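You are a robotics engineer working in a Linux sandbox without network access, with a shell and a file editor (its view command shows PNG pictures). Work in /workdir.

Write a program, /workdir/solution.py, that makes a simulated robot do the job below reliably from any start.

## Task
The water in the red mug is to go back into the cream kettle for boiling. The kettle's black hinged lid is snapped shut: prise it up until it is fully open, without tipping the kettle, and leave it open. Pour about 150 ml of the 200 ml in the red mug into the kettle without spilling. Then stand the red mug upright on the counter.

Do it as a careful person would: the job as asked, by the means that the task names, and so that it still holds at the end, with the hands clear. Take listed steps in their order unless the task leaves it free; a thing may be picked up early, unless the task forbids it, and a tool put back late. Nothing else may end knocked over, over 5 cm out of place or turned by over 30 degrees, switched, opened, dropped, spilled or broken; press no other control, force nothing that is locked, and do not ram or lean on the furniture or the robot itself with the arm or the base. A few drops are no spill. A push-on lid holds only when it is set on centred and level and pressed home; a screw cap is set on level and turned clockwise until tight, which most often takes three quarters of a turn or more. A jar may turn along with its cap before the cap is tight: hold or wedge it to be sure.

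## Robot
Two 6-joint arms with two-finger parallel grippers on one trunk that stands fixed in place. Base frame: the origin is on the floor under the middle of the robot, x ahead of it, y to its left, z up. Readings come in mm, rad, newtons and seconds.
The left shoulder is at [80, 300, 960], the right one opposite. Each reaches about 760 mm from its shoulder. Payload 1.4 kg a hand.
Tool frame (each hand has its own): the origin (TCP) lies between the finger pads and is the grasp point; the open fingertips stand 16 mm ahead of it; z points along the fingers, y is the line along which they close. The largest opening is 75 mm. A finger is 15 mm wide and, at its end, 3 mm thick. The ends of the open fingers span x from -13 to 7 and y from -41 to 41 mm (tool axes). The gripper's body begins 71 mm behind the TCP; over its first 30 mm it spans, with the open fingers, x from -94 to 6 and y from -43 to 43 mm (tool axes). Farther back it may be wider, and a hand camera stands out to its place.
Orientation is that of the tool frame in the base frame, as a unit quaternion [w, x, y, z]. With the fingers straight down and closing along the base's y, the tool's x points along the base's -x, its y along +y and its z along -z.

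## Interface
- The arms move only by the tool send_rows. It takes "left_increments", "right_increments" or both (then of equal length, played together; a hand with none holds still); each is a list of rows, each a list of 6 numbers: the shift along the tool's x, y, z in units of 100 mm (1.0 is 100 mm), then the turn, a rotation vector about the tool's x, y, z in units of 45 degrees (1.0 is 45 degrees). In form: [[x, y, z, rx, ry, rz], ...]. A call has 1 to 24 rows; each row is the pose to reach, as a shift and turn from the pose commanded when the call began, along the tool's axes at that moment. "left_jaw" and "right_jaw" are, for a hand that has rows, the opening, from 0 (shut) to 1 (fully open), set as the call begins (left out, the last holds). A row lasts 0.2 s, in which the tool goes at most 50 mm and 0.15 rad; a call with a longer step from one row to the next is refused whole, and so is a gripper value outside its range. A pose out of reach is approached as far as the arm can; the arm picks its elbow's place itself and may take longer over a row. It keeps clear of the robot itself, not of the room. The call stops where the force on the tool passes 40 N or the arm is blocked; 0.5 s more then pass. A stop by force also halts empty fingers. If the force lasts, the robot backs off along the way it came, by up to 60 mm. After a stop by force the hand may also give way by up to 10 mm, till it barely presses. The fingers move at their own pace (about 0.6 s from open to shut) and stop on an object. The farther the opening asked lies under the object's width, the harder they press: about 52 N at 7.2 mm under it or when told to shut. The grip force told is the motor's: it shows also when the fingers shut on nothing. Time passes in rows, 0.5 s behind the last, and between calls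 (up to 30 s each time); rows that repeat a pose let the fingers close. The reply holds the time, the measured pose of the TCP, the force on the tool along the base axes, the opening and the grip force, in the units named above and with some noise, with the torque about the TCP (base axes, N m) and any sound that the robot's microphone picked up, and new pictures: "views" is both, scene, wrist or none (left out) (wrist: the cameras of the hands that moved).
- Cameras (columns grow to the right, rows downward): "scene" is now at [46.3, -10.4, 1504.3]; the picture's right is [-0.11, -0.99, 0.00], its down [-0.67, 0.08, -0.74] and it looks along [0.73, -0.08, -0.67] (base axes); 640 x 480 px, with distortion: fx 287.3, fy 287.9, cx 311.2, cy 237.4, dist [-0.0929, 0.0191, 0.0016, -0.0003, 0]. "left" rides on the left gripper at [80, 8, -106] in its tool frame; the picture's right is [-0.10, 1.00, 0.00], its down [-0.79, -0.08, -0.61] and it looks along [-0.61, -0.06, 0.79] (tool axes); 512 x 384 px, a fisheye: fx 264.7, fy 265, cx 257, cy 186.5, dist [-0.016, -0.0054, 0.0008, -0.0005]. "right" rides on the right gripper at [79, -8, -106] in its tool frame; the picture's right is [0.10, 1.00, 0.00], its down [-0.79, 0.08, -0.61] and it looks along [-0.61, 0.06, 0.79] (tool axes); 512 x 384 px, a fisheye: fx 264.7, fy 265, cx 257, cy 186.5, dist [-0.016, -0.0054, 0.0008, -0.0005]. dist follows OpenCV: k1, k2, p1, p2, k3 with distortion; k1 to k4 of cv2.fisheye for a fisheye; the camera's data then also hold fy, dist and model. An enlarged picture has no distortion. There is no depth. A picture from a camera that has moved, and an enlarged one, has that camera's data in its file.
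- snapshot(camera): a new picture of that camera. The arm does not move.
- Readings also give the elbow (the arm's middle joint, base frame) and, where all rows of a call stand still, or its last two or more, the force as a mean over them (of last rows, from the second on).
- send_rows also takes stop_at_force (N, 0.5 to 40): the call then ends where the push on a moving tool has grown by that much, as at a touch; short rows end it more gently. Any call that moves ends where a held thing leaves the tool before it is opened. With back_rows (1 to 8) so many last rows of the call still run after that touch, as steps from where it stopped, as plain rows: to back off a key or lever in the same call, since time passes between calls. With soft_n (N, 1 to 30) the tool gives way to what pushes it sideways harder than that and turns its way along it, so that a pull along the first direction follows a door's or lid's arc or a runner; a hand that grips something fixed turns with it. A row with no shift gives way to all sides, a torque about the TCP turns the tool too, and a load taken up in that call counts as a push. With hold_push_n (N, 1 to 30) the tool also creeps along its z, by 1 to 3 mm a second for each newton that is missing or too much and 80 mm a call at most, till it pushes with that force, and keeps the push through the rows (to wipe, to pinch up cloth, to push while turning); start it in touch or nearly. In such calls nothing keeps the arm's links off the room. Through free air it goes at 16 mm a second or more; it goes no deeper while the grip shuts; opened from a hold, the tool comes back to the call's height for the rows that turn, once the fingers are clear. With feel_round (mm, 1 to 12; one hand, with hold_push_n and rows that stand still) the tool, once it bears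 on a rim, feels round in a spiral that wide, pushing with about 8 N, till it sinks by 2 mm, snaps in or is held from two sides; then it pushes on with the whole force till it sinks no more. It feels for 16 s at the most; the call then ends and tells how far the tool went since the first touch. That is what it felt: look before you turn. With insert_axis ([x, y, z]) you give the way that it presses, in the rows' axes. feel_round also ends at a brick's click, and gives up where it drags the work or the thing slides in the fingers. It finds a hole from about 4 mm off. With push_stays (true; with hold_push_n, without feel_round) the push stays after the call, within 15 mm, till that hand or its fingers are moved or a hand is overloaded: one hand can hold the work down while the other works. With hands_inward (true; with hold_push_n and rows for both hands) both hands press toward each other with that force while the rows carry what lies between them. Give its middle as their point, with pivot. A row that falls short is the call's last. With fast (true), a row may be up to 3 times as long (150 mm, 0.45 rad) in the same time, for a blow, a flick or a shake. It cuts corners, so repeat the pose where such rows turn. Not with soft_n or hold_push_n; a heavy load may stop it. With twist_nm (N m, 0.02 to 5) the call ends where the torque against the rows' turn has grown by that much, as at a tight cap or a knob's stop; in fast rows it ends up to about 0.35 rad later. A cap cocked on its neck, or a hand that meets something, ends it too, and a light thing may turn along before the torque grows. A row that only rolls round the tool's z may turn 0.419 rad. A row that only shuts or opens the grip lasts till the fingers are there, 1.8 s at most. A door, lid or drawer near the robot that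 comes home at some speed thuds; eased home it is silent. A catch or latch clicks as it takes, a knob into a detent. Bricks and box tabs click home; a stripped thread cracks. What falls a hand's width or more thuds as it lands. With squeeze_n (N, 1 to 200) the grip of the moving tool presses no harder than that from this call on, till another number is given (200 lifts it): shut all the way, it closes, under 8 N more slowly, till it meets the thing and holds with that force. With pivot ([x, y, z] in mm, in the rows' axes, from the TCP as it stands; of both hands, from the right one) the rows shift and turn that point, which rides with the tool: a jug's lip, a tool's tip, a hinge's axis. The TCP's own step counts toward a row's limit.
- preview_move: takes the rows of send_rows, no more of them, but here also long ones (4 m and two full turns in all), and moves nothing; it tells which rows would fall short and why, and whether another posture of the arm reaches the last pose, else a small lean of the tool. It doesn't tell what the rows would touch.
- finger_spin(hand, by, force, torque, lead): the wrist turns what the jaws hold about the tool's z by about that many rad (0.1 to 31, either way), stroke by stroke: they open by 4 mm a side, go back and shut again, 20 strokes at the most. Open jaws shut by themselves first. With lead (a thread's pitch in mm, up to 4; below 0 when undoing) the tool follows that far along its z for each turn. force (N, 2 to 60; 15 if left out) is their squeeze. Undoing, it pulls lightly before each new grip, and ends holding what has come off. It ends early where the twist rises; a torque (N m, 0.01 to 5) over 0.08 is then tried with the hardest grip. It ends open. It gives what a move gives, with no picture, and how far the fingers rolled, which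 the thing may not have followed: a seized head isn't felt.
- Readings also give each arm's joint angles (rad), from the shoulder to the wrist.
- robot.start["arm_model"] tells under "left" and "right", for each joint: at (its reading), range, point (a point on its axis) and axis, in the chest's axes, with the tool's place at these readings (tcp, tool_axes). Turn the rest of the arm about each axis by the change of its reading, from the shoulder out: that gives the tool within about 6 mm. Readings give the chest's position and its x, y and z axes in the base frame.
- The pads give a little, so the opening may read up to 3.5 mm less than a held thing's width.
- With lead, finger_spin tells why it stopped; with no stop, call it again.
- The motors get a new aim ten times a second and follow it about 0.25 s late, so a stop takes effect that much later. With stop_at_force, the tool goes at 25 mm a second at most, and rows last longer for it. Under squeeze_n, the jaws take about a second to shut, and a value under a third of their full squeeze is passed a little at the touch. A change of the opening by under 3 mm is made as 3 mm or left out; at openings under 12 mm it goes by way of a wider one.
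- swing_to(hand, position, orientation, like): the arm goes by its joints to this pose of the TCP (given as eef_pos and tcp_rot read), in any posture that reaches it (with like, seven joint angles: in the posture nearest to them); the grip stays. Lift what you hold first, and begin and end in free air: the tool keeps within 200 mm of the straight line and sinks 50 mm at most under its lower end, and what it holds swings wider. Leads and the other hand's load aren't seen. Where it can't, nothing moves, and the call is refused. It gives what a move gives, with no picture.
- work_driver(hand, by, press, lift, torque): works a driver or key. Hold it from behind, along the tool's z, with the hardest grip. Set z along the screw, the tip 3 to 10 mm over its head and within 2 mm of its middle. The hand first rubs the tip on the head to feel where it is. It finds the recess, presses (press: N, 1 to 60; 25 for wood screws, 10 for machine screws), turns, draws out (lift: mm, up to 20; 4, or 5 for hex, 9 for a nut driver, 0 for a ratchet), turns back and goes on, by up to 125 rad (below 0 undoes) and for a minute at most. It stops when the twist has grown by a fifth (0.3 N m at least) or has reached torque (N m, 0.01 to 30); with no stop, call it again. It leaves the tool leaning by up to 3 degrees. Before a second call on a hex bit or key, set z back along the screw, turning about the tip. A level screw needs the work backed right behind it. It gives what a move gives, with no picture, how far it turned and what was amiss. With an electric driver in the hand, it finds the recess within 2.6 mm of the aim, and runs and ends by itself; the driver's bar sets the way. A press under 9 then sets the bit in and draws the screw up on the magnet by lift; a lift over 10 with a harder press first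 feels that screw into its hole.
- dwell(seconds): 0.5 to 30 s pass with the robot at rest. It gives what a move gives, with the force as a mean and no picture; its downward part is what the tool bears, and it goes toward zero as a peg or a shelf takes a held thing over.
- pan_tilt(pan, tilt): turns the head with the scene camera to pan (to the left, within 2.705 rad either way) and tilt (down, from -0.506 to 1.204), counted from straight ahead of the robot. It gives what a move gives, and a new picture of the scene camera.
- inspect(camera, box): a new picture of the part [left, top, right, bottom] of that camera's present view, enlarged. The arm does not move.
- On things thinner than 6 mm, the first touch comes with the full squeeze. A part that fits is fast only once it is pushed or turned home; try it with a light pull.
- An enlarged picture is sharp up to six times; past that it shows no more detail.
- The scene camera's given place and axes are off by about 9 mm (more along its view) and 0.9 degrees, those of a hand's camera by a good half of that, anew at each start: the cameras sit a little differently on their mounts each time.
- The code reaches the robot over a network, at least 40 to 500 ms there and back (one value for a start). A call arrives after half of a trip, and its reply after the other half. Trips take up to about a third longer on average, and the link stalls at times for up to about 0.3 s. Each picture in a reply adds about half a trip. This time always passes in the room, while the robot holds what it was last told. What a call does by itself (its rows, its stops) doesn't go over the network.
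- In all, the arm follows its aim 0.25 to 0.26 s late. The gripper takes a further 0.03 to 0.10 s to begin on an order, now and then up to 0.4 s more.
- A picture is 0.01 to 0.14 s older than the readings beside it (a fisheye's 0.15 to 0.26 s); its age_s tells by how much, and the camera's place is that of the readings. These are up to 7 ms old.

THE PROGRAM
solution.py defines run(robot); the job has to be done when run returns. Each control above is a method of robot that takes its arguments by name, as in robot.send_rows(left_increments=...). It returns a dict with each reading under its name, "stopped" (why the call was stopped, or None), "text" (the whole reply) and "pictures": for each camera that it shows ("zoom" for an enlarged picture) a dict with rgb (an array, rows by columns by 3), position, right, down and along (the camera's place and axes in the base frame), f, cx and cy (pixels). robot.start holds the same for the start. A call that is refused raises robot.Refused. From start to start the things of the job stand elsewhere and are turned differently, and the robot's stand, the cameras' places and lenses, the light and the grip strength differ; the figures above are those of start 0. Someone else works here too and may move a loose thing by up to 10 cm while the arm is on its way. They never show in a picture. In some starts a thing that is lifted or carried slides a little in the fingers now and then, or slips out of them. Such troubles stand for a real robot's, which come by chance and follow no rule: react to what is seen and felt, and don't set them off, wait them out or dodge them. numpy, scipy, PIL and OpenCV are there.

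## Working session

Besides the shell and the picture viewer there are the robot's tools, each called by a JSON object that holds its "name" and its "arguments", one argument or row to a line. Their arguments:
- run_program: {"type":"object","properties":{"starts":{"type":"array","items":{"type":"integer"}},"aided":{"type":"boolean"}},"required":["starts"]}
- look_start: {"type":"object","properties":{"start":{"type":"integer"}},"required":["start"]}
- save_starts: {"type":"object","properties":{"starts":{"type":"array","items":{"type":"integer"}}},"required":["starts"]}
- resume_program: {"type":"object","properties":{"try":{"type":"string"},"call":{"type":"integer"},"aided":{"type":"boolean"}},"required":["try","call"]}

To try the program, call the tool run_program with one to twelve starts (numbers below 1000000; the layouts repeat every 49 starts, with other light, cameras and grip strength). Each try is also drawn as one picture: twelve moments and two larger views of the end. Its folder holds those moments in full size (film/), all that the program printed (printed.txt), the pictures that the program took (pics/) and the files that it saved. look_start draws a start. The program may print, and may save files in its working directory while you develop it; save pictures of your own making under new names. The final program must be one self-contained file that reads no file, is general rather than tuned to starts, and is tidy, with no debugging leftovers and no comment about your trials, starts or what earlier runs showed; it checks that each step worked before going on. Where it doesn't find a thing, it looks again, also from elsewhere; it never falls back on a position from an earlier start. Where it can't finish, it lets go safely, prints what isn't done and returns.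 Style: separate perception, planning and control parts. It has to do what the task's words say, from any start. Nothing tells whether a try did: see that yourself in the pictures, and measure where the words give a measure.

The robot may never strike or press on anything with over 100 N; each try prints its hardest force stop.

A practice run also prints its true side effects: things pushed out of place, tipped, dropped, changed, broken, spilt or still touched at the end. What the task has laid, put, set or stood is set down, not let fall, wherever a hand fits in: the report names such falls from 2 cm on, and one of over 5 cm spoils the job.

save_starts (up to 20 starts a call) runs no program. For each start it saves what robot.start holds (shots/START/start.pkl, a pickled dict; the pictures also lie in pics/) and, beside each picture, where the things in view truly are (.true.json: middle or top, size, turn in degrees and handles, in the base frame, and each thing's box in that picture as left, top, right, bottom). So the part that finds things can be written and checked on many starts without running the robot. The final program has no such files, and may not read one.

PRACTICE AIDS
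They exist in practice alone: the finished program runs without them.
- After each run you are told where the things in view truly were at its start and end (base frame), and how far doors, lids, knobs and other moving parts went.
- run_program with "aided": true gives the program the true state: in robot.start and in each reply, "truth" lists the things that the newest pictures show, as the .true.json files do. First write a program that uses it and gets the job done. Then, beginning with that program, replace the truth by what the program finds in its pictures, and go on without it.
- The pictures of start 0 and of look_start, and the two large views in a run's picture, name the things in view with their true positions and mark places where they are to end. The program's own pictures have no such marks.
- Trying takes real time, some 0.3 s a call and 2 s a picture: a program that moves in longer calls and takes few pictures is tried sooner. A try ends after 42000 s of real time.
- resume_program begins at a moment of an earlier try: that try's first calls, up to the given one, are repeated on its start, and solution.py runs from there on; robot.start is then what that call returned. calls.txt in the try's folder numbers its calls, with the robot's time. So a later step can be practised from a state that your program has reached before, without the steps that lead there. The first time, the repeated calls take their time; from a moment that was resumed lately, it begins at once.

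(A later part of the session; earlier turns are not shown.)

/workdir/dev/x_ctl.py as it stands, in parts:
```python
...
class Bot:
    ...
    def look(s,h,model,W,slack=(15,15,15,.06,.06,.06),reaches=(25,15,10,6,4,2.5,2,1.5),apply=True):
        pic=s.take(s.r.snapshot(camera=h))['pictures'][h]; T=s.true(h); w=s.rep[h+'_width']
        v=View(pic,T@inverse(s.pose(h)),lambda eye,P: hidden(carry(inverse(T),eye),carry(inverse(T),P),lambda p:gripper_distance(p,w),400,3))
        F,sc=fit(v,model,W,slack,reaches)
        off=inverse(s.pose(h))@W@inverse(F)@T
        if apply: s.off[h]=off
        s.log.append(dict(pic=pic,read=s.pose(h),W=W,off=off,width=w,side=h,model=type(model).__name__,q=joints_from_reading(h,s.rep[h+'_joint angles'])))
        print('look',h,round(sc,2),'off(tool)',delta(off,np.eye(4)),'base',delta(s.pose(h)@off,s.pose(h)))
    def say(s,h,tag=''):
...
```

```bash
cd /workdir; for R in runs/012_*; do echo $R; grep -v '^q ' $R/trace.txt | sed -e 's/left t [0-9.]* //' -e 's/off(tool)//' -e 's/ base .*//' | awk '/^    lid/{printf " |%s\n",$0;next}{printf "%s%s",(p&&!n?"\n":""),$0;p=1;n=0;next}' | sed -e 's/  */ /g' | grep -v '^$' | cut -c1-190; done
```

```text
runs/012_start12
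grasp 280.0 20.0 36.806218511685096
look left 0.11 [-7.8 5. 6.3 1.1 2.6 -2.6]
look left 0.71 [-23.2 -9.7 -17.9 -0.2 -5.6 3.2]
 p-cmd [ 2.5 0. 10.7 -0.7 -2. -0.1] F [-1.1, 0.2, 0.2] M [0.12, -0.08, 0.08] w 22.6 53.5
2 p-cmd [ 3. 1. 8.6 0.8 -2.8 -0. ] F [-3.2, 0.2, -2.1] M [0.32, -0.39, 0.14] w 22.6 53.5 | lid 0.1 [509.0, 97.0, 998.0] 0 [900.0, 1096.0] 55.0
4 p-cmd [ 3.1 2.6 6.8 2.1 -3.1 -0.5] F [-4.4, 1.2, -2.9] M [0.51, -0.49, 0.03] w 22.6 52.7 | lid 0.2 [509.0, 97.0, 998.0] 0 [900.0, 1097.0] 54.0
6 p-cmd [ 2.9 1.8 8.7 1.2 -2.4 -0.4] F [-3.6, 1.0, -1.8] M [0.18, -0.18, -0.1] w 22.8 53.4 | lid 3.5 [509.0, 96.0, 998.0] 0 [900.0, 1096.0] 54.0
8 p-cmd [ 3.5 2.6 8.7 1.2 -2.8 0. ] F [-1.6, -0.6, -1.4] M [0.37, -0.05, 0.08] w 22.6 53.1 | lid 5.4 [509.0, 96.0, 998.0] 0 [900.0, 1096.0] 54.0
 p-cmd [10.8 7.5 6.3 1.9 -2.8 3.2] F [2.1, -1.2, 2.9] M [0.27, 0.06, 0.1] w 22.6 53.1 | lid 67.4 [499.0, 86.0, 998.0] 0 [900.0, 1096.0] 47.0
76 p-cmd [ 7.5 5.5 5.7 1.5 -2.2 2.6] F [0.5, -1.5, 0.6] M [0.06, -0.14, 0.02] w 22.6 53.0 | lid 71.9 [492.0, 83.0, 998.0] 0 [900.0, 1096.0] 45.0
80 p-cmd [ 9.1 5.6 4.3 1.5 -1.4 3.1] F [4.4, -0.4, 4.2] M [0.35, 0.11, 0.23] w 22.6 53.1 | lid 76.5 [491.0, 82.0, 998.0] 0 [900.0, 1096.0] 44.0
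84 p-cmd [ 9.3 6.2 3.3 1.2 -0.9 3.3] F [2.4, -0.7, 3.6] M [0.38, 0.25, 0.13] w 22.6 53.2 | lid 80.9 [490.0, 82.0, 998.0] 0 [900.0, 1097.0] 44.0
88 p-cmd [ 8.4 4. 2.5 2.1 -2.3 2.6] F [2.5, -1.5, 2.5] M [0.68, -0.01, 0.09] w 22.6 53.4 | lid 82.0 [488.0, 81.0, 999.0] 1 [899.0, 1098.0] 42.0
 | lid 75.3 [489.0, 80.0, 998.0] 0 [900.0, 1096.0] 42.0
 | lid 2.9 [489.0, 80.0, 998.0] 0 [900.0, 1096.0] 42.0
 | lid 2.9 [489.0, 80.0, 998.0] 0 [900.0, 1096.0] 42.0
runs/012_start29
grasp 100.0 20.0 39.808447025150905
look left 0.6 [ 6.7 -6.9 -26.1 -0.1 -2.5 -2.5]
look left 0.64 [ 6.8 -1.7 -22.9 1.1 -2.5 -2.7]
 p-cmd [-1.1 1. 3.5 -0.3 -0.4 0.1] F [-3.5, 0.8, -0.9] M [-0.06, -0.11, -0.05] w 21.0 57.8
2 p-cmd [-0.2 1.1 1.2 -0.9 0.5 -0. ] F [6.3, -0.1, 5.3] M [-0.02, 0.22, 0.0] w 20.6 58.5 | lid -0.0 [507.0, 105.0, 998.0] 0 [900.0, 1096.0] -149.0
4 p-cmd [ 0.9 0.6 0.2 -1. 0.6 -0.1] F [-3.4, 0.9, 0.1] M [-0.05, 0.0, -0.04] w 19.2 57.9 | lid -0.0 [507.0, 105.0, 998.0] 0 [900.0, 1096.0] -149.0
 TEXT ['stopped in row 1 (left hand): the held thing left the tool; the commanded pose is now the measured one']
STOPPED stopped in row 1 (left hand): the held thing left the tool; the commanded pose is now the measured one
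6 p-cmd [0. 0. 0. 0. 0. 0.] F [0.0, 0.3, -0.5] M [0.01, 0.03, -0.02] w 0.0 44.6 | lid -0.0 [508.0, 105.0, 998.0] 0 [900.0, 1096.0] -149.0
8 p-cmd [ 2.8 -1.2 0.3 -0.8 0.2 -0.3] F [6.4, -1.0, 3.5] M [0.02, 0.17, -0.03] w 0.0 45.0 | lid -0.0 [508.0, 105.0, 998.0] 0 [900.0, 1096.0] -149.0
10 p-cmd [ 2.7 -0.3 -1.9 -0.4 0.6 -0.2] F [5.1, -1.3, 4.7] M [0.01, 0.18, 0.03] w 0.0 44.9 | lid -0.0 [508.0, 105.0, 998.0] 0 [900.0, 1096.0] -149.0
12 p-cmd [ 2.8 0.1 -3.6 -0.3 0.9 -0.1] F [4.1, -1.2, 1.7] M [-0.04, 0.04, -0.02] w 0.0 44.1 | lid -0.0 [508.0, 105.0, 998.0] 0 [900.0, 1096.0] -149.0
14 p-cmd [ 1.4 1.5 -4.8 -0.3 0.9 0.1] F [5.0, -1.1, 2.9] M [-0.04, 0.11, -0.03] w 0.0 44.2 | lid -0.0 [508.0, 105.0, 998.0] 0 [900.0, 1096.0] -149.0
16 p-cmd [ 1.8 1.7 -5.9 0.1 0.9 0.2] F [8.4, -0.6, 3.6] M [0.04, 0.16, -0.05] w 0.0 44.4 | lid -0.0 [508.0, 105.0, 998.0] 0 [900.0, 1096.0] -149.0
18 p-cmd [ 1. 0.5 -5.7 -0.2 1.3 0.2] F [3.8, -0.9, 1.1] M [-0.01, 0.06, -0.02] w 0.0 44.5 | lid -0.0 [508.0, 105.0, 998.0] 0 [900.0, 1096.0] -149.0
20 p-cmd [ 0.8 1. -4.7 -0.1 1.2 0.3] F [3.0, -0.1, 2.7] M [-0.01, 0.16, 0.02] w 0.0 44.6 | lid -0.0 [508.0, 105.0, 998.0] 0 [900.0, 1096.0] -149.0
22 p-cmd [ 0.8 1.2 -5.5 0.1 0.9 0.4] F [4.2, -0.4, 2.1] M [-0.04, 0.12, -0.02] w 0.0 44.7 | lid -0.0 [508.0, 105.0, 998.0] 0 [900.0, 1096.0] -149.0
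24 p-cmd [ 1. 1.2 -5. 0.1 1.1 0.3] F [5.2, -0.8, 2.4] M [-0.04, 0.13, -0.04] w 0.0 44.5 | lid -0.0 [508.0, 105.0, 998.0] 0 [900.0, 1096.0] -149.0
26 p-cmd [ 2. 1. -6. 0.1 1.4 0.3] F [2.5, 0.6, 0.7] M [-0.04, 0.04, -0.06] w 0.0 44.6 | lid -0.0 [508.0, 105.0, 998.0] 0 [900.0, 1096.0] -149.0
28 p-cmd [ 2.1 1.1 -4.4 0.2 0.9 0.2] F [5.7, -0.1, 4.7] M [0.01, 0.13, -0.07] w 0.0 44.5 | lid -0.0 [508.0, 105.0, 998.0] 0 [900.0, 1096.0] -149.0
30 p-cmd [ 1.5 1.4 -5. 0.1 1.2 0.2] F [4.2, -0.8, 2.2] M [-0.04, 0.1, -0.02] w 0.0 44.5 | lid -0.0 [508.0, 105.0, 998.0] 0 [900.0, 1096.0] -149.0
 | lid -0.0 [508.0, 105.0, 998.0] 0 [900.0, 1096.0] -149.0
 | lid -0.0 [508.0, 105.0, 998.0] 0 [900.0, 1096.0] -149.0
 | lid -0.0 [508.0, 105.0, 998.0] 0 [900.0, 1096.0] -149.0
runs/012_start3
grasp 280.0 25.0 38.85853881218785
look left 0.72 [ 3.1 -2.5 -19.1 0.8 -1.8 -1.5]
look left 0.7 [ 1.8 -3.8 -16.3 0.3 -1.8 -1.7]
 p-cmd [-0.4 0.1 2.8 -0.5 -0.4 -0.1] F [0.3, 0.0, 0.5] M [-0.05, -0.02, -0.03] w 21.8 60.1
2 p-cmd [-0.2 -0.4 0.4 1.3 -0.3 -0.1] F [-5.3, -0.3, -2.8] M [0.29, -0.08, 0.22] w 21.8 60.4 | lid 0.0 [465.0, 177.0, 998.0] 0 [900.0, 1096.0] 88.0
4 p-cmd [-0.2 -1. -2. 2.2 0.1 -0.7] F [-2.6, -0.6, -3.0] M [0.36, -0.14, 0.15] w 21.8 60.0 | lid 0.0 [465.0, 177.0, 998.0] 0 [900.0, 1096.0] 88.0
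6 p-cmd [-0.1 -1.2 -4. 3. 0.3 -1. ] F [-1.0, -2.9, -0.4] M [0.51, -0.06, 0.25] w 21.6 59.5 | lid 0.1 [465.0, 177.0, 998.0] 0 [900.0, 1096.0] 88.0
8 p-cmd [ 0.8 1.4 -5.2 3.8 0.6 -1. ] F [1.9, -2.2, 2.1] M [0.58, -0.09, 0.06] w 21.6 60.1 | lid 0.1 [466.0, 179.0, 999.0] 1 [898.0, 1099.0] 88.0
10 p-cmd [ 1.3 3.7 -6.2 4.8 0.7 -0.7] F [1.0, -1.4, -0.8] M [0.67, -0.08, -0.01] w 21.6 60.3 | lid 0.1 [466.0, 180.0, 999.0] 2 [897.0, 1101.0] 88.0
12 p-cmd [ 1.9 7. -6.7 5.4 0.8 -0.6] F [1.7, -2.0, -0.8] M [0.73, -0.2, -0.04] w 21.6 60.3 | lid 0.1 [466.0, 182.0, 1000.0] 3 [896.0, 1105.0] 89.0
14 p-cmd [ 2.9 9.9 -7.6 6.3 0.9 -0.2] F [0.5, 0.2, -3.2] M [0.8, -0.22, -0.03] w 21.6 59.5 | lid 0.1 [467.0, 184.0, 1001.0] 4 [894.0, 1107.0] 89.0
16 p-cmd [ 3.2 13. -8.4 6.9 0.9 0.2] F [6.1, -2.4, 3.7] M [0.88, -0.18, -0.14] w 21.6 60.0 | lid 0.2 [467.0, 186.0, 1002.0] 6 [893.0, 1110.0] 89.0
18 p-cmd [ 3.1 15.5 -9. 7.4 0.9 0.6] F [3.4, -1.7, 2.3] M [0.94, -0.17, 0.03] w 21.6 59.7 | lid 0.1 [467.0, 189.0, 1002.0] 7 [891.0, 1113.0] 90.0
 | lid -0.0 [465.0, 181.0, 998.0] 0 [900.0, 1096.0] 92.0
 | lid -0.0 [465.0, 181.0, 998.0] 0 [900.0, 1096.0] 92.0
 | lid -0.0 [465.0, 181.0, 998.0] 0 [900.0, 1096.0] 92.0
runs/012_start41
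grasp 110.0 20.0 28.178355579623357
look left 0.61 [ -7.2 -5.5 -20.2 -4.2 -2. 2.1]
look left 0.58 [ -7. -1.3 -16.2 -2.5 -2.3 2. ]
 p-cmd [-0.5 1.1 6.5 -0.3 -1. -0. ] F [-2.0, -0.8, -0.6] M [-0.01, 0.07, 0.0] w 21.9 53.9
2 p-cmd [-0.4 0.5 4. -0.9 0.4 -0. ] F [5.9, 1.4, 3.1] M [-0.21, 0.25, -0.06] w 21.9 54.2 | lid 0.0 [535.0, 176.0, 998.0] 0 [900.0, 1096.0] -162.0
4 p-cmd [-0.8 0.3 1.7 -1.6 1.3 0.2] F [6.8, 1.4, 4.2] M [-0.29, 0.44, -0.15] w 21.9 53.9 | lid 0.1 [534.0, 176.0, 998.0] 0 [900.0, 1097.0] -162.0
6 p-cmd [-1.2 0.4 -0.9 -2.2 2.3 0.6] F [1.6, 0.6, 0.5] M [-0.32, 0.38, -0.13] w 21.9 54.5 | lid 0.1 [534.0, 176.0, 998.0] 1 [899.0, 1097.0] -161.0
8 p-cmd [-1.7 0.1 -3.1 -2.6 3.2 0.7] F [6.8, 0.7, 4.4] M [-0.42, 0.64, -0.07] w 21.9 53.9 | lid 0.1 [533.0, 176.0, 998.0] 1 [899.0, 1098.0] -161.0
10 p-cmd [-2.8 -0.4 -5. -2.8 4.3 0.7] F [7.5, 0.1, 3.7] M [-0.43, 0.66, 0.09] w 21.8 53.9 | lid 0.1 [532.0, 175.0, 999.0] 1 [898.0, 1100.0] -161.0
12 p-cmd [-4.8 -1.1 -6.5 -2.9 5. 0.8] F [5.7, -0.5, 4.0] M [-0.49, 0.63, 0.04] w 21.8 54.2 | lid 0.1 [531.0, 175.0, 999.0] 2 [897.0, 1102.0] -161.0
14 p-cmd [-5. -2.1 -8.5 -2.7 5. 0.3] F [5.5, 0.3, 2.4] M [-0.44, 0.56, 0.0] w 21.7 54.3 | lid 0.1 [530.0, 174.0, 1000.0] 3 [896.0, 1103.0] -161.0
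16 p-cmd [ -4.1 -0.3 -10.8 -2.6 5. 0.3] F [7.2, 0.5, 3.0] M [-0.41, 0.57, 0.02] w 21.7 53.3 | lid 0.1 [530.0, 175.0, 1000.0] 2 [897.0, 1102.0] -161.0
18 p-cmd [ -3.4 0.4 -12.8 -2.1 4.7 0.8] F [11.2, 1.5, 3.4] M [-0.27, 0.56, -0.12] w 21.6 53.7 | lid 0.1 [530.0, 175.0, 1000.0] 2 [897.0, 1102.0] -160.0
20 p-cmd [ -1.8 1.6 -15.4 -1.7 4.8 0.8] F [6.4, -0.1, 2.6] M [-0.32, 0.43, -0.04] w 21.4 53.6 | lid 0.1 [530.0, 176.0, 999.0] 2 [897.0, 1102.0] -160.0
22 p-cmd [ 0.6 3.8 -18.3 -1.3 5.1 1.3] F [0.4, 0.7, -2.4] M [-0.28, 0.2, 0.06] w 21.2 53.4 | lid 0.1 [531.0, 177.0, 999.0] 2 [898.0, 1100.0] -159.0
24 p-cmd [ -0.4 2.5 -19.6 -1.6 5.9 1. ] F [3.9, 0.5, -1.3] M [-0.32, 0.43, 0.03] w 21.2 53.6 | lid 0.1 [530.0, 176.0, 1000.0] 2 [897.0, 1102.0] -159.0
26 p-cmd [ -1.6 1.4 -20.9 -1.9 6.6 1.1] F [1.0, 0.2, -0.9] M [-0.3, 0.43, 0.0] w 21.2 54.1 | lid 0.1 [528.0, 175.0, 1000.0] 3 [896.0, 1104.0] -159.0
28 p-cmd [ -1.9 1.2 -22.6 -2.1 7.2 1. ] F [1.5, 0.1, -1.3] M [-0.32, 0.55, 0.13] w 21.1 54.0 | lid 0.1 [527.0, 174.0, 1000.0] 4 [895.0, 1106.0] -160.0
30 p-cmd [ -2.7 0.5 -24. -2.1 7.3 0.8] F [6.5, -0.1, 1.3] M [-0.37, 0.51, 0.07] w 21.0 54.4 | lid 0.1 [526.0, 174.0, 1001.0] 4 [894.0, 1107.0] -160.0
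 | lid -0.0 [531.0, 177.0, 998.0] 0 [900.0, 1096.0] -160.0
 | lid -0.0 [531.0, 177.0, 998.0] 0 [900.0, 1096.0] -160.0
 | lid -0.0 [531.0, 177.0, 998.0] 0 [900.0, 1096.0] -160.0
runs/012_start45
grasp 90.0 20.0 20.65475548667054
look left 0.72 [ 6.9 -2.9 -20.1 -1. -0.4 2.4]
look left 0.73 [ 5.3 0. -15.7 0.1 -0.3 2.7]
 p-cmd [-0.3 -1. 2.2 -0.3 -0.1 -0.2] F [1.1, -1.5, 2.1] M [0.09, 0.15, 0.05] w 20.6 54.1
2 p-cmd [-1. -2. -0.4 -1.5 -0.1 -0.6] F [-5.8, 2.8, -3.6] M [-0.23, -0.04, -0.08] w 20.6 53.9 | lid 0.0 [538.0, 90.0, 998.0] 0 [900.0, 1096.0] -89.0
4 p-cmd [-1. -1.5 -2.4 -1.2 0.4 -0.8] F [-5.6, 2.8, -5.2] M [-0.27, -0.12, -0.06] w 20.4 53.4 | lid 0.0 [538.0, 90.0, 998.0] 0 [900.0, 1096.0] -89.0
6 p-cmd [-1.9 -0.6 -4.7 -1.3 0.8 -0.5] F [-7.6, 5.1, -6.5] M [-0.29, -0.16, -0.19] w 20.2 54.1 | lid 0.0 [537.0, 90.0, 998.0] 0 [900.0, 1096.0] -89.0
8 p-cmd [-2.1 0.2 -6.8 -1.4 1.3 -0.3] F [-5.2, 2.6, -4.1] M [-0.3, -0.16, -0.09] w 19.9 54.2 | lid 0.0 [537.0, 90.0, 998.0] 0 [900.0, 1096.0] -89.0
10 p-cmd [-2.4 0.7 -8.4 -1.3 1.3 -0.1] F [-4.7, 4.3, -6.0] M [-0.4, -0.11, -0.14] w 19.7 53.9 | lid 0.1 [537.0, 90.0, 998.0] 0 [900.0, 1096.0] -88.0
12 p-cmd [ -2.8 1.5 -10.3 -1.2 2. -0.2] F [0.2, 1.4, -1.5] M [-0.36, 0.08, -0.07] w 19.7 54.0 | lid 0.1 [537.0, 90.0, 998.0] 0 [900.0, 1096.0] -88.0
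 TEXT ['stopped in row 1 (left hand): the held thing left the tool; the commanded pose is now the measured one']
STOPPED stopped in row 1 (left hand): the held thing left the tool; the commanded pose is now the measured one
14 p-cmd [0. 0. 0. 0. 0. 0.] F [-0.1, 0.9, 0.2] M [-0.01, -0.01, 0.0] w 0.0 36.4 | lid -0.0 [537.0, 91.0, 998.0] 0 [900.0, 1096.0] -88.0
16 p-cmd [-1.5 2.2 1.5 -0.6 -0.2 -0.2] F [-4.2, 3.9, -3.7] M [-0.08, -0.04, -0.05] w 0.0 36.8 | lid -0.0 [537.0, 91.0, 998.0] 0 [900.0, 1096.0] -88.0
18 p-cmd [-1.7 1.9 0.1 -0.3 -0.2 -0.1] F [-5.5, 4.1, -4.3] M [-0.11, 0.0, -0.07] w 0.0 36.9 | lid -0.0 [537.0, 91.0, 998.0] 0 [900.0, 1096.0] -88.0
20 p-cmd [-1.1 1.5 1.4 -0.4 -0.2 0.2] F [-7.2, 6.0, -5.9] M [-0.12, -0.07, -0.06] w 0.0 36.8 | lid -0.0 [537.0, 91.0, 998.0] 0 [900.0, 1096.0] -88.0
22 p-cmd [-0.8 1. 1.1 -0.6 -0.2 0.1] F [-3.9, 3.8, -4.2] M [-0.12, -0.07, -0.05] w 0.0 36.8 | lid -0.0 [537.0, 91.0, 998.0] 0 [900.0, 1096.0] -88.0
24 p-cmd [-2.2 2.3 -0.1 -0.5 -0.3 0.1] F [-2.9, 2.5, -3.1] M [-0.07, -0.01, -0.03] w 0.0 36.8 | lid -0.0 [537.0, 91.0, 998.0] 0 [900.0, 1096.0] -88.0
26 p-cmd [-1.2 1.4 1.1 -0.5 -0.5 0. ] F [-3.2, 2.4, -2.1] M [-0.07, 0.03, -0.06] w 0.0 36.7 | lid -0.0 [537.0, 91.0, 998.0] 0 [900.0, 1096.0] -88.0
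28 p-cmd [-0.4 1. 1.5 -0.4 -0.2 -0.1] F [-6.8, 6.1, -5.9] M [-0.11, -0.08, -0.03] w 0.0 37.1 | lid -0.0 [537.0, 91.0, 998.0] 0 [900.0, 1096.0] -88.0
30 p-cmd [-2.1 1.7 1. -0.5 -0.3 -0.2] F [-4.3, 3.2, -3.4] M [-0.04, 0.03, -0.06] w 0.0 36.5 | lid -0.0 [537.0, 91.0, 998.0] 0 [900.0, 1096.0] -88.0
 | lid -0.0 [537.0, 91.0, 998.0] 0 [900.0, 1096.0] -88.0
 | lid -0.0 [537.0, 91.0, 998.0] 0 [900.0, 1096.0] -88.0
 | lid -0.0 [537.0, 91.0, 998.0] 0 [900.0, 1096.0] -88.0
runs/012_start6
grasp 70.0 20.0 28.21855500586895
look left 0.77 [32.1 2.4 0.2 1. 4. -4. ]
look left 0.66 [31.5 4.3 2.3 1.5 4.3 -3.3]
 p-cmd [-2. 0.3 2.8 -0. -0.5 -0.3] F [-1.9, 0.9, -0.8] M [-0.04, -0.01, -0.02] w 0.0 38.4
2 p-cmd [-1.7 0.9 0.6 -0.3 -0.5 -0.1] F [-6.3, 0.9, -5.5] M [-0.07, -0.09, -0.01] w 0.0 37.8 | lid -0.0 [499.0, 184.0, 998.0] 0 [900.0, 1096.0] -87.0
4 p-cmd [-2.3 0.9 -0.1 -0.5 -0.3 -0.2] F [-3.6, 1.9, -3.5] M [-0.06, -0.06, -0.04] w 0.0 38.1 | lid -0.0 [499.0, 184.0, 998.0] 0 [900.0, 1096.0] -87.0
6 p-cmd [-1.6 1. -0.6 -0.3 -0.3 -0.4] F [-2.8, 2.7, -3.2] M [-0.06, -0.07, -0.08] w 0.0 37.9 | lid -0.0 [499.0, 184.0, 998.0] 0 [900.0, 1096.0] -87.0
8 p-cmd [-1. 0.3 -0. -0.5 -0. -0.2] F [-2.9, 1.2, -3.7] M [-0.06, -0.05, -0.07] w 0.0 38.2 | lid -0.0 [499.0, 184.0, 998.0] 0 [900.0, 1096.0] -87.0
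10 p-cmd [-1.5 0.8 0.1 -0.3 0.1 -0.2] F [-5.5, 1.6, -5.6] M [-0.1, -0.11, -0.04] w 0.0 37.4 | lid -0.0 [499.0, 184.0, 998.0] 0 [900.0, 1096.0] -87.0
12 p-cmd [-1.8 -0.2 0. -0.7 -0.4 -0.4] F [-3.3, 1.4, -4.3] M [-0.05, -0.07, -0.07] w 0.0 37.8 | lid -0.0 [499.0, 184.0, 998.0] 0 [900.0, 1096.0] -87.0
14 p-cmd [-1.4 0.5 0.3 -0.6 -0.3 -0.1] F [-4.6, 1.8, -4.9] M [-0.05, -0.06, -0.09] w 0.0 38.1 | lid -0.0 [499.0, 184.0, 998.0] 0 [900.0, 1096.0] -87.0
16 p-cmd [-0.8 0. -0.4 -0.4 -0.4 -0.3] F [-4.8, 2.0, -5.1] M [-0.14, -0.07, -0.04] w 0.0 37.7 | lid -0.0 [499.0, 184.0, 998.0] 0 [900.0, 1096.0] -87.0
18 p-cmd [-1. -0.7 -0.1 -0.4 -0.1 -0.3] F [-6.9, 3.1, -5.0] M [-0.08, -0.1, -0.07] w 0.0 37.8 | lid -0.0 [499.0, 184.0, 998.0] 0 [900.0, 1096.0] -87.0
20 p-cmd [ 0. 0.5 0.6 -0.3 -0.2 -0.2] F [-1.4, 1.0, -1.2] M [-0.05, -0.07, -0.02] w 0.0 37.9 | lid -0.0 [499.0, 184.0, 998.0] 0 [900.0, 1096.0] -87.0
22 p-cmd [-0.3 0.5 -0.1 -0.6 -0.2 -0.3] F [-4.1, 2.8, -5.6] M [-0.12, -0.06, -0.05] w 0.0 37.7 | lid -0.0 [499.0, 184.0, 998.0] 0 [900.0, 1096.0] -87.0
24 p-cmd [-0.4 1.3 -0.1 -0.3 -0.2 -0. ] F [-6.2, 3.2, -7.5] M [-0.04, -0.1, -0.09] w 0.0 37.6 | lid -0.0 [499.0, 184.0, 998.0] 0 [900.0, 1096.0] -87.0
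26 p-cmd [ 0. 0.4 0.2 -0.3 -0.2 -0.1] F [-4.5, 2.2, -5.6] M [-0.08, -0.04, -0.05] w 0.0 36.9 | lid -0.0 [499.0, 184.0, 998.0] 0 [900.0, 1096.0] -87.0
28 p-cmd [ 0.1 0.6 1.5 -0.5 -0.1 -0.2] F [-4.1, 3.8, -4.8] M [-0.05, -0.05, -0.07] w 0.0 38.6 | lid -0.0 [499.0, 184.0, 998.0] 0 [900.0, 1096.0] -87.0
30 p-cmd [-0.6 0. 0.1 -0.6 0.2 -0.3] F [-4.3, 2.8, -5.3] M [-0.07, -0.06, -0.04] w 0.0 38.0 | lid -0.0 [499.0, 184.0, 998.0] 0 [900.0, 1096.0] -87.0
 | lid -0.0 [499.0, 184.0, 998.0] 0 [900.0, 1096.0] -87.0
 | lid -0.0 [499.0, 184.0, 998.0] 0 [900.0, 1096.0] -87.0
 | lid -0.0 [499.0, 184.0, 998.0] 0 [900.0, 1096.0] -87.0
```

```bash
cd /workdir; ls; ls dev src runs | head -100; wc -l src/* dev/*.py
```

```text
dev
out
pics
runs
shots
solution.py
src
start0
dev:
base.py
camerr.pkl
e1.py
layouts.py
lib.py
mk.sh
mont.py
mot0.py
s1.py
shape.py
summ.py
t1.py
t2.py
t3.py
t4.py
t5.py
x_ctl.py

runs:
002_start1
005_start5
006_start17
007_start7
008_start0
008_start1
008_start12
008_start13
008_start18
008_start29
008_start3
008_start4
008_start5
008_start6
008_start7
008_start9
009_start17
010_start17
011_start17
012_start12
012_start29
012_start3
012_start41
012_start45
012_start6

src:
a_geometry.py
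b_models.py
c_things.py
d_percept.py
e_plan.py
  147 src/a_geometry.py
  144 src/b_models.py
  136 src/c_things.py
  107 src/d_percept.py
   41 src/e_plan.py
   87 dev/base.py
   23 dev/e1.py
   10 dev/layouts.py
   18 dev/lib.py
   17 dev/mont.py
   37 dev/mot0.py
   15 dev/s1.py
   51 dev/shape.py
    8 dev/summ.py
    8 dev/t1.py
   12 dev/t2.py
    6 dev/t3.py
   22 dev/t4.py
   11 dev/t5.py
   89 dev/x_ctl.py
  989 total
```

```bash
cd /workdir; cat src/a_geometry.py src/b_models.py
```

```text
"""Open the kettle's lid, pour 150 ml from the red mug into it and stand the mug on the counter.

Lengths are in mm and angles in rad. A pose is a 4 x 4 matrix in the robot's base frame.
The parts of the file are: geometry, models, perception, planning, control and the job.
"""
import cv2
import numpy as np
from scipy.spatial.transform import Rotation

# ======================================================================================
# Geometry
# ======================================================================================

X, Y, Z = np.eye(3)
DEG = np.pi / 180


def norm(v):
    return np.linalg.norm(v, axis=-1)


def unit(v):
    v = np.asarray(v, float)
    return v / (norm(v)[..., None] + 1e-12)


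def wrap(angle):
    return (angle + np.pi) % (2 * np.pi) - np.pi


def heading(angle):
    """The level unit vector at an angle from the x axis."""
    angle = np.asarray(angle, float)
    return np.stack([np.cos(angle), np.sin(angle), np.zeros_like(angle)], -1)


def bearing(v):
    return np.arctan2(v[..., 1], v[..., 0])


def rotation(vector):
    vector = np.array(vector, float)
    return Rotation.from_rotvec(vector.reshape(-1, 3)).as_matrix().reshape(vector.shape + (3,))


def rotation_vector(matrix):
    matrix = np.array(matrix[..., :3, :3], float)
    return Rotation.from_matrix(matrix.reshape(-1, 3, 3)).as_rotvec().reshape(matrix.shape[:-1])


def pose(place=(0, 0, 0), axes=np.eye(3)):
    place, axes = np.asarray(place, float), np.asarray(axes, float)
    out = np.zeros(np.broadcast_shapes(place.shape[:-1], axes.shape[:-2]) + (4, 4))
    out[..., :3, :3], out[..., :3, 3], out[..., 3, 3] = axes, place, 1
    return out


def upright(place, yaw):
    return pose(place, rotation(np.multiply.outer(yaw, Z)))


def tool_pose(place, along, across):
    """The pose of a tool whose fingers point `along` and close `across`."""
    z = unit(along)
    x = unit(np.cross(across, z))
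    return pose(place, np.stack([x, np.cross(z, x), np.broadcast_to(z, x.shape)], -1))


def turn_about(point, vector):
    axes = rotation(vector)
    return pose(point - (axes @ np.asarray(point, float)[..., None])[..., 0], axes)


def inverse(t):
    axes = np.swapaxes(t[..., :3, :3], -1, -2)
    return pose(-(axes @ t[..., :3, 3:])[..., 0], axes)


def carry(t, points):
    """Points given in the frame t, in the frame that t is given in."""
    points = np.asarray(points, float)
    if points.ndim == 1:
        return t[..., :3, :3] @ points + t[..., :3, 3]
    if t.ndim == 2:
        return points @ t[:3, :3].T + t[:3, 3]
    return points @ np.swapaxes(t[..., :3, :3], -1, -2) + t[..., None, :3, 3]


def place_of(t):
    return t[..., :3, 3]


def yaw_of(t):
    return bearing(t[..., :3, 0])


def tilt_of(t):
    return np.arccos(np.clip(t[..., 2, 2], -1, 1))


def gap(a, b):
    """How far apart two poses are: distance and angle."""
    trace = (a[..., :3, :3] * b[..., :3, :3]).sum((-1, -2))
    return norm(place_of(a) - place_of(b)), np.arccos(np.clip((trace - 1) / 2, -1, 1))


def blend(a, b, shares):
    """Poses on the straight way from a to b."""
    shares = np.asarray(shares, float)[..., None]
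    turn = rotation_vector(b[:3, :3] @ a[:3, :3].T)
    return pose(place_of(a) + shares * (place_of(b) - place_of(a)), rotation(shares * turn) @ a[:3, :3])


def resample(line, step):
    """Evenly spaced points on a polyline."""
    line = np.asarray(line, float)
    run = np.r_[0, np.cumsum(norm(np.diff(line, axis=0)))]
    at = np.linspace(0, run[-1], max(2, int(round(run[-1] / step)) + 1))
    return np.stack([np.interp(at, run, line[:, k]) for k in range(line.shape[1])], -1)


def segment_distance(points, a, b):
    a, run = np.asarray(a, float), np.asarray(b, float) - a
    share = np.clip(((points - a) * run).sum(-1) / ((run * run).sum(-1) + 1e-9), 0, 1)
    return norm(points - a - share[..., None] * run)


def polyline_distance(points, line):
    return np.min([segment_distance(points, a, b) for a, b in zip(line[:-1], line[1:])], axis=0)


def corner_distance(*excess):
    """Signed distance to a solid, from how far a point lies outside each of its square faces."""
    excess = np.stack(np.broadcast_arrays(*excess), -1)
    return norm(np.maximum(excess, 0)) + np.minimum(excess.max(-1), 0)


def box_distance(points, low, high):
    low, high = np.asarray(low, float), np.asarray(high, float)
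    excess = np.abs(points - (low + high) / 2) - (high - low) / 2
    return corner_distance(excess[..., 0], excess[..., 1], excess[..., 2])


def cone_distance(points, height, foot_radius, top_radius):
    z = points[..., 2]
    radius = foot_radius + (top_radius - foot_radius) * np.clip(z / height, 0, 1)
    return corner_distance(norm(points[..., :2]) - radius, np.abs(z - height / 2) - height / 2)


# ======================================================================================
# Models: the arm, the gripper and the things of the job
# ======================================================================================

SIDE = {"left": 1.0, "right": -1.0}
UPPER_ARM, FOREARM, FOREARM_SET, WRIST_LINK = 264.0, 245.0, 60.0, 74.0
TCP_FROM_WRIST = np.array([44.0, 0.0, 166.3])
# Joints, with the same signs for both arms: yaw, shoulder, elbow, wrist pitch, wrist side, roll.
JOINT_LOW = np.array([-2.5, -1.536, 0.035, -1.536, -1.536, -2.059])
JOINT_HIGH = np.array([2.5, 2.059, 3.054, 1.536, 1.536, 2.059])
FULL_OPENING = 75.0


def arm_root(side):
    return np.array([60.0, 300.0 * SIDE[side], 960.0])


def joints_from_reading(side, angles):
    s = SIDE[side]
    return np.array([-s * angles[0], angles[1], angles[3], angles[4],
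                     s * (angles[5] - np.pi / 2), -s * angles[6]])


def forward(side, q):
    """The tool's pose and the places of shoulder, elbow, wrist pitch joint and wrist."""
    q = np.asarray(q, float)
    out, across = heading(q[..., 0]), heading(q[..., 0] + np.pi / 2)

    def pitched(angle):
        return np.sin(angle)[..., None] * out + np.cos(angle)[..., None] * Z

    fore, link = q[..., 1] + q[..., 2], q[..., 1] + q[..., 2] + q[..., 3]
    shoulder = arm_root(side) + 20 * out
    elbow = shoulder + UPPER_ARM * pitched(q[..., 1])
    knuckle = elbow + FOREARM * pitched(fore) + FOREARM_SET * pitched(fore - np.pi / 2)
    wrist = knuckle + WRIST_LINK * pitched(link)
    x = pitched(link + np.pi / 2)
    z = np.cos(q[..., 4:5]) * pitched(link) + np.sin(q[..., 4:5]) * across
    y = np.cross(z, x)
    c, s = np.cos(q[..., 5:6]), np.sin(q[..., 5:6])
    axes = np.stack([c * x + s * y, c * y - s * x, z], -1)
    return pose(wrist + axes @ TCP_FROM_WRIST, axes), np.stack([shoulder, elbow, knuckle, wrist], -2)


def solve_joints(side, tool):
    """The joint angles for tool poses, and how much reach the arm has to spare there."""
    axes = tool[..., :3, :3]
    wrist = place_of(tool) - axes @ TCP_FROM_WRIST - arm_root(side)
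    yaw = bearing(wrist)
    out, across, z = heading(yaw), heading(yaw + np.pi / 2), axes[..., 2]
    sideways = np.arcsin(np.clip((z * across).sum(-1), -1, 1))
    link = wrap(np.arctan2((z * out).sum(-1), z[..., 2]) - np.pi / 2) + np.pi / 2
    far = norm(wrist[..., :2]) - 20 - WRIST_LINK * np.sin(link)
    high = wrist[..., 2] - WRIST_LINK * np.cos(link)
    fore, span = np.hypot(FOREARM, FOREARM_SET), np.hypot(far, high)
    bend = np.arccos(np.clip((span ** 2 - UPPER_ARM ** 2 - fore ** 2) / (2 * UPPER_ARM * fore), -1, 1))
    shoulder = np.arctan2(far, high) - np.arctan2(fore * np.sin(bend), UPPER_ARM + fore * np.cos(bend))
    elbow = bend + np.arctan2(FOREARM_SET, FOREARM)
    x = np.cos(link)[..., None] * out - np.sin(link)[..., None] * Z
    roll = np.arctan2((axes[..., 0] * np.cross(z, x)).sum(-1), (axes[..., 0] * x).sum(-1))
    q = np.stack([yaw, shoulder, elbow, link - shoulder - elbow, sideways, roll], -1)
    return q, UPPER_ARM + fore - span


def gripper_distance(points, opening):
    """Rough distance from points in the tool frame to the fingers and the gripper's body."""
    x, y, z = points[..., 0], np.abs(points[..., 1]) - opening / 2, points[..., 2]
    thickness = np.interp(z, [-63, -40, -10, 16], [30, 24, 9, 3])
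    finger = corner_distance(np.maximum(x - 7, (z - 24 - x) * 0.72), np.maximum(-y, y - thickness),
                             np.maximum(z - 16, -75 - z))
    reach = max(45.0, opening / 2 + 31)
    body = box_distance(points, (-96, -reach, -100), (8, reach, -60))
    return np.minimum(finger, body)


class Outline:
    """Collects the edges of a model as an eye sees them: points, and normals toward the bright side."""

    def __init__(self, eye):
        self.eye, self.parts = eye, []

    def add(self, points, normals, kind):
        self.parts.append((points, normals, np.full(len(points), kind)))

    def curve(self, points, toward, kind, radius=0.0):
        normals = unit(np.cross(np.gradient(points, axis=0), points - self.eye))
        normals *= np.sign((normals * toward).sum(-1))[:, None]
        self.add(points + radius * normals, normals, kind)

    def tube(self, line, radius, kind, wide=None):
        """Both flanks of a tube; with `wide`, of a strap that has that radius along y."""
        normals = unit(np.cross(np.gradient(line, axis=0), line - self.eye))
        radii = np.array([radius, wide or radius, radius])
        offset = normals * radii ** 2 / norm(normals * radii)[:, None]
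        self.add(line + offset, normals, kind)
        self.add(line - offset, -normals, kind)

    def flanks(self, heights, radii, kind, sign=1):
        """The two sides of a cone round the z axis."""
        slope = (radii[-1] - radii[0]) / (heights[-1] - heights[0])
        at_eye = radii[0] + slope * (self.eye[2] - heights[0])
        if abs(at_eye) < 0.98 * norm(self.eye[:2]):
            spread = np.arccos(at_eye / norm(self.eye[:2]))
            for out in heading(bearing(self.eye) + np.array([spread, -spread])):
                points = np.outer(radii, out) + np.outer(heights, Z)
                self.add(points, sign * np.tile(unit(out - slope * Z), (len(points), 1)), kind)

    def spheroid(self, middle, radius, half_height, count, kind):
        radii = np.array([radius, radius, half_height])
        eye = (self.eye - middle) / radii
        axis, share = unit(eye), 1 / norm(eye)
        first = unit(np.cross(axis, Z + 1e-3 * X))
        around = heading(np.linspace(0, 2 * np.pi, count, endpoint=False))
        on_ball = share * axis + np.sqrt(1 - share ** 2) * (around[:, :1] * first + around[:, 1:2] * np.cross(axis, first))
        self.add(middle + on_ball * radii, unit(on_ball / radii), kind)

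    def keep(self, test):
        """Keeps of the part added last the points that pass a test."""
        chosen = test(self.parts[-1][0])
        self.parts[-1] = tuple(column[chosen] for column in self.parts[-1])

    def ring(self, radius, height, angles, kind, toward, tube=0.0):
        out = heading(angles)
        self.curve(radius * out + height * Z, toward[0] * out + toward[1] * Z, kind, tube)

    def arc_facing_eye(self, half, count, turned=0.0):
        return bearing(self.eye) + turned + np.linspace(-half, half, count)

    def result(self):
        return [np.concatenate(column) for column in zip(*self.parts)]


def hidden(eye, points, distance, depth, skin):
    """Which points a solid hides, within `depth` in front of them."""
    steps = np.arange(3.0, depth, 4.0)
    rays = points[:, None] + unit(eye - points)[:, None] * steps[:, None]
    return distance(rays).min(-1) < skin


def strip_y(line, step):
    """A polyline of (x, z) in a thing's plane of symmetry, as evenly spaced points."""
    return np.insert(resample(line, step), 1, 0, axis=1)
```

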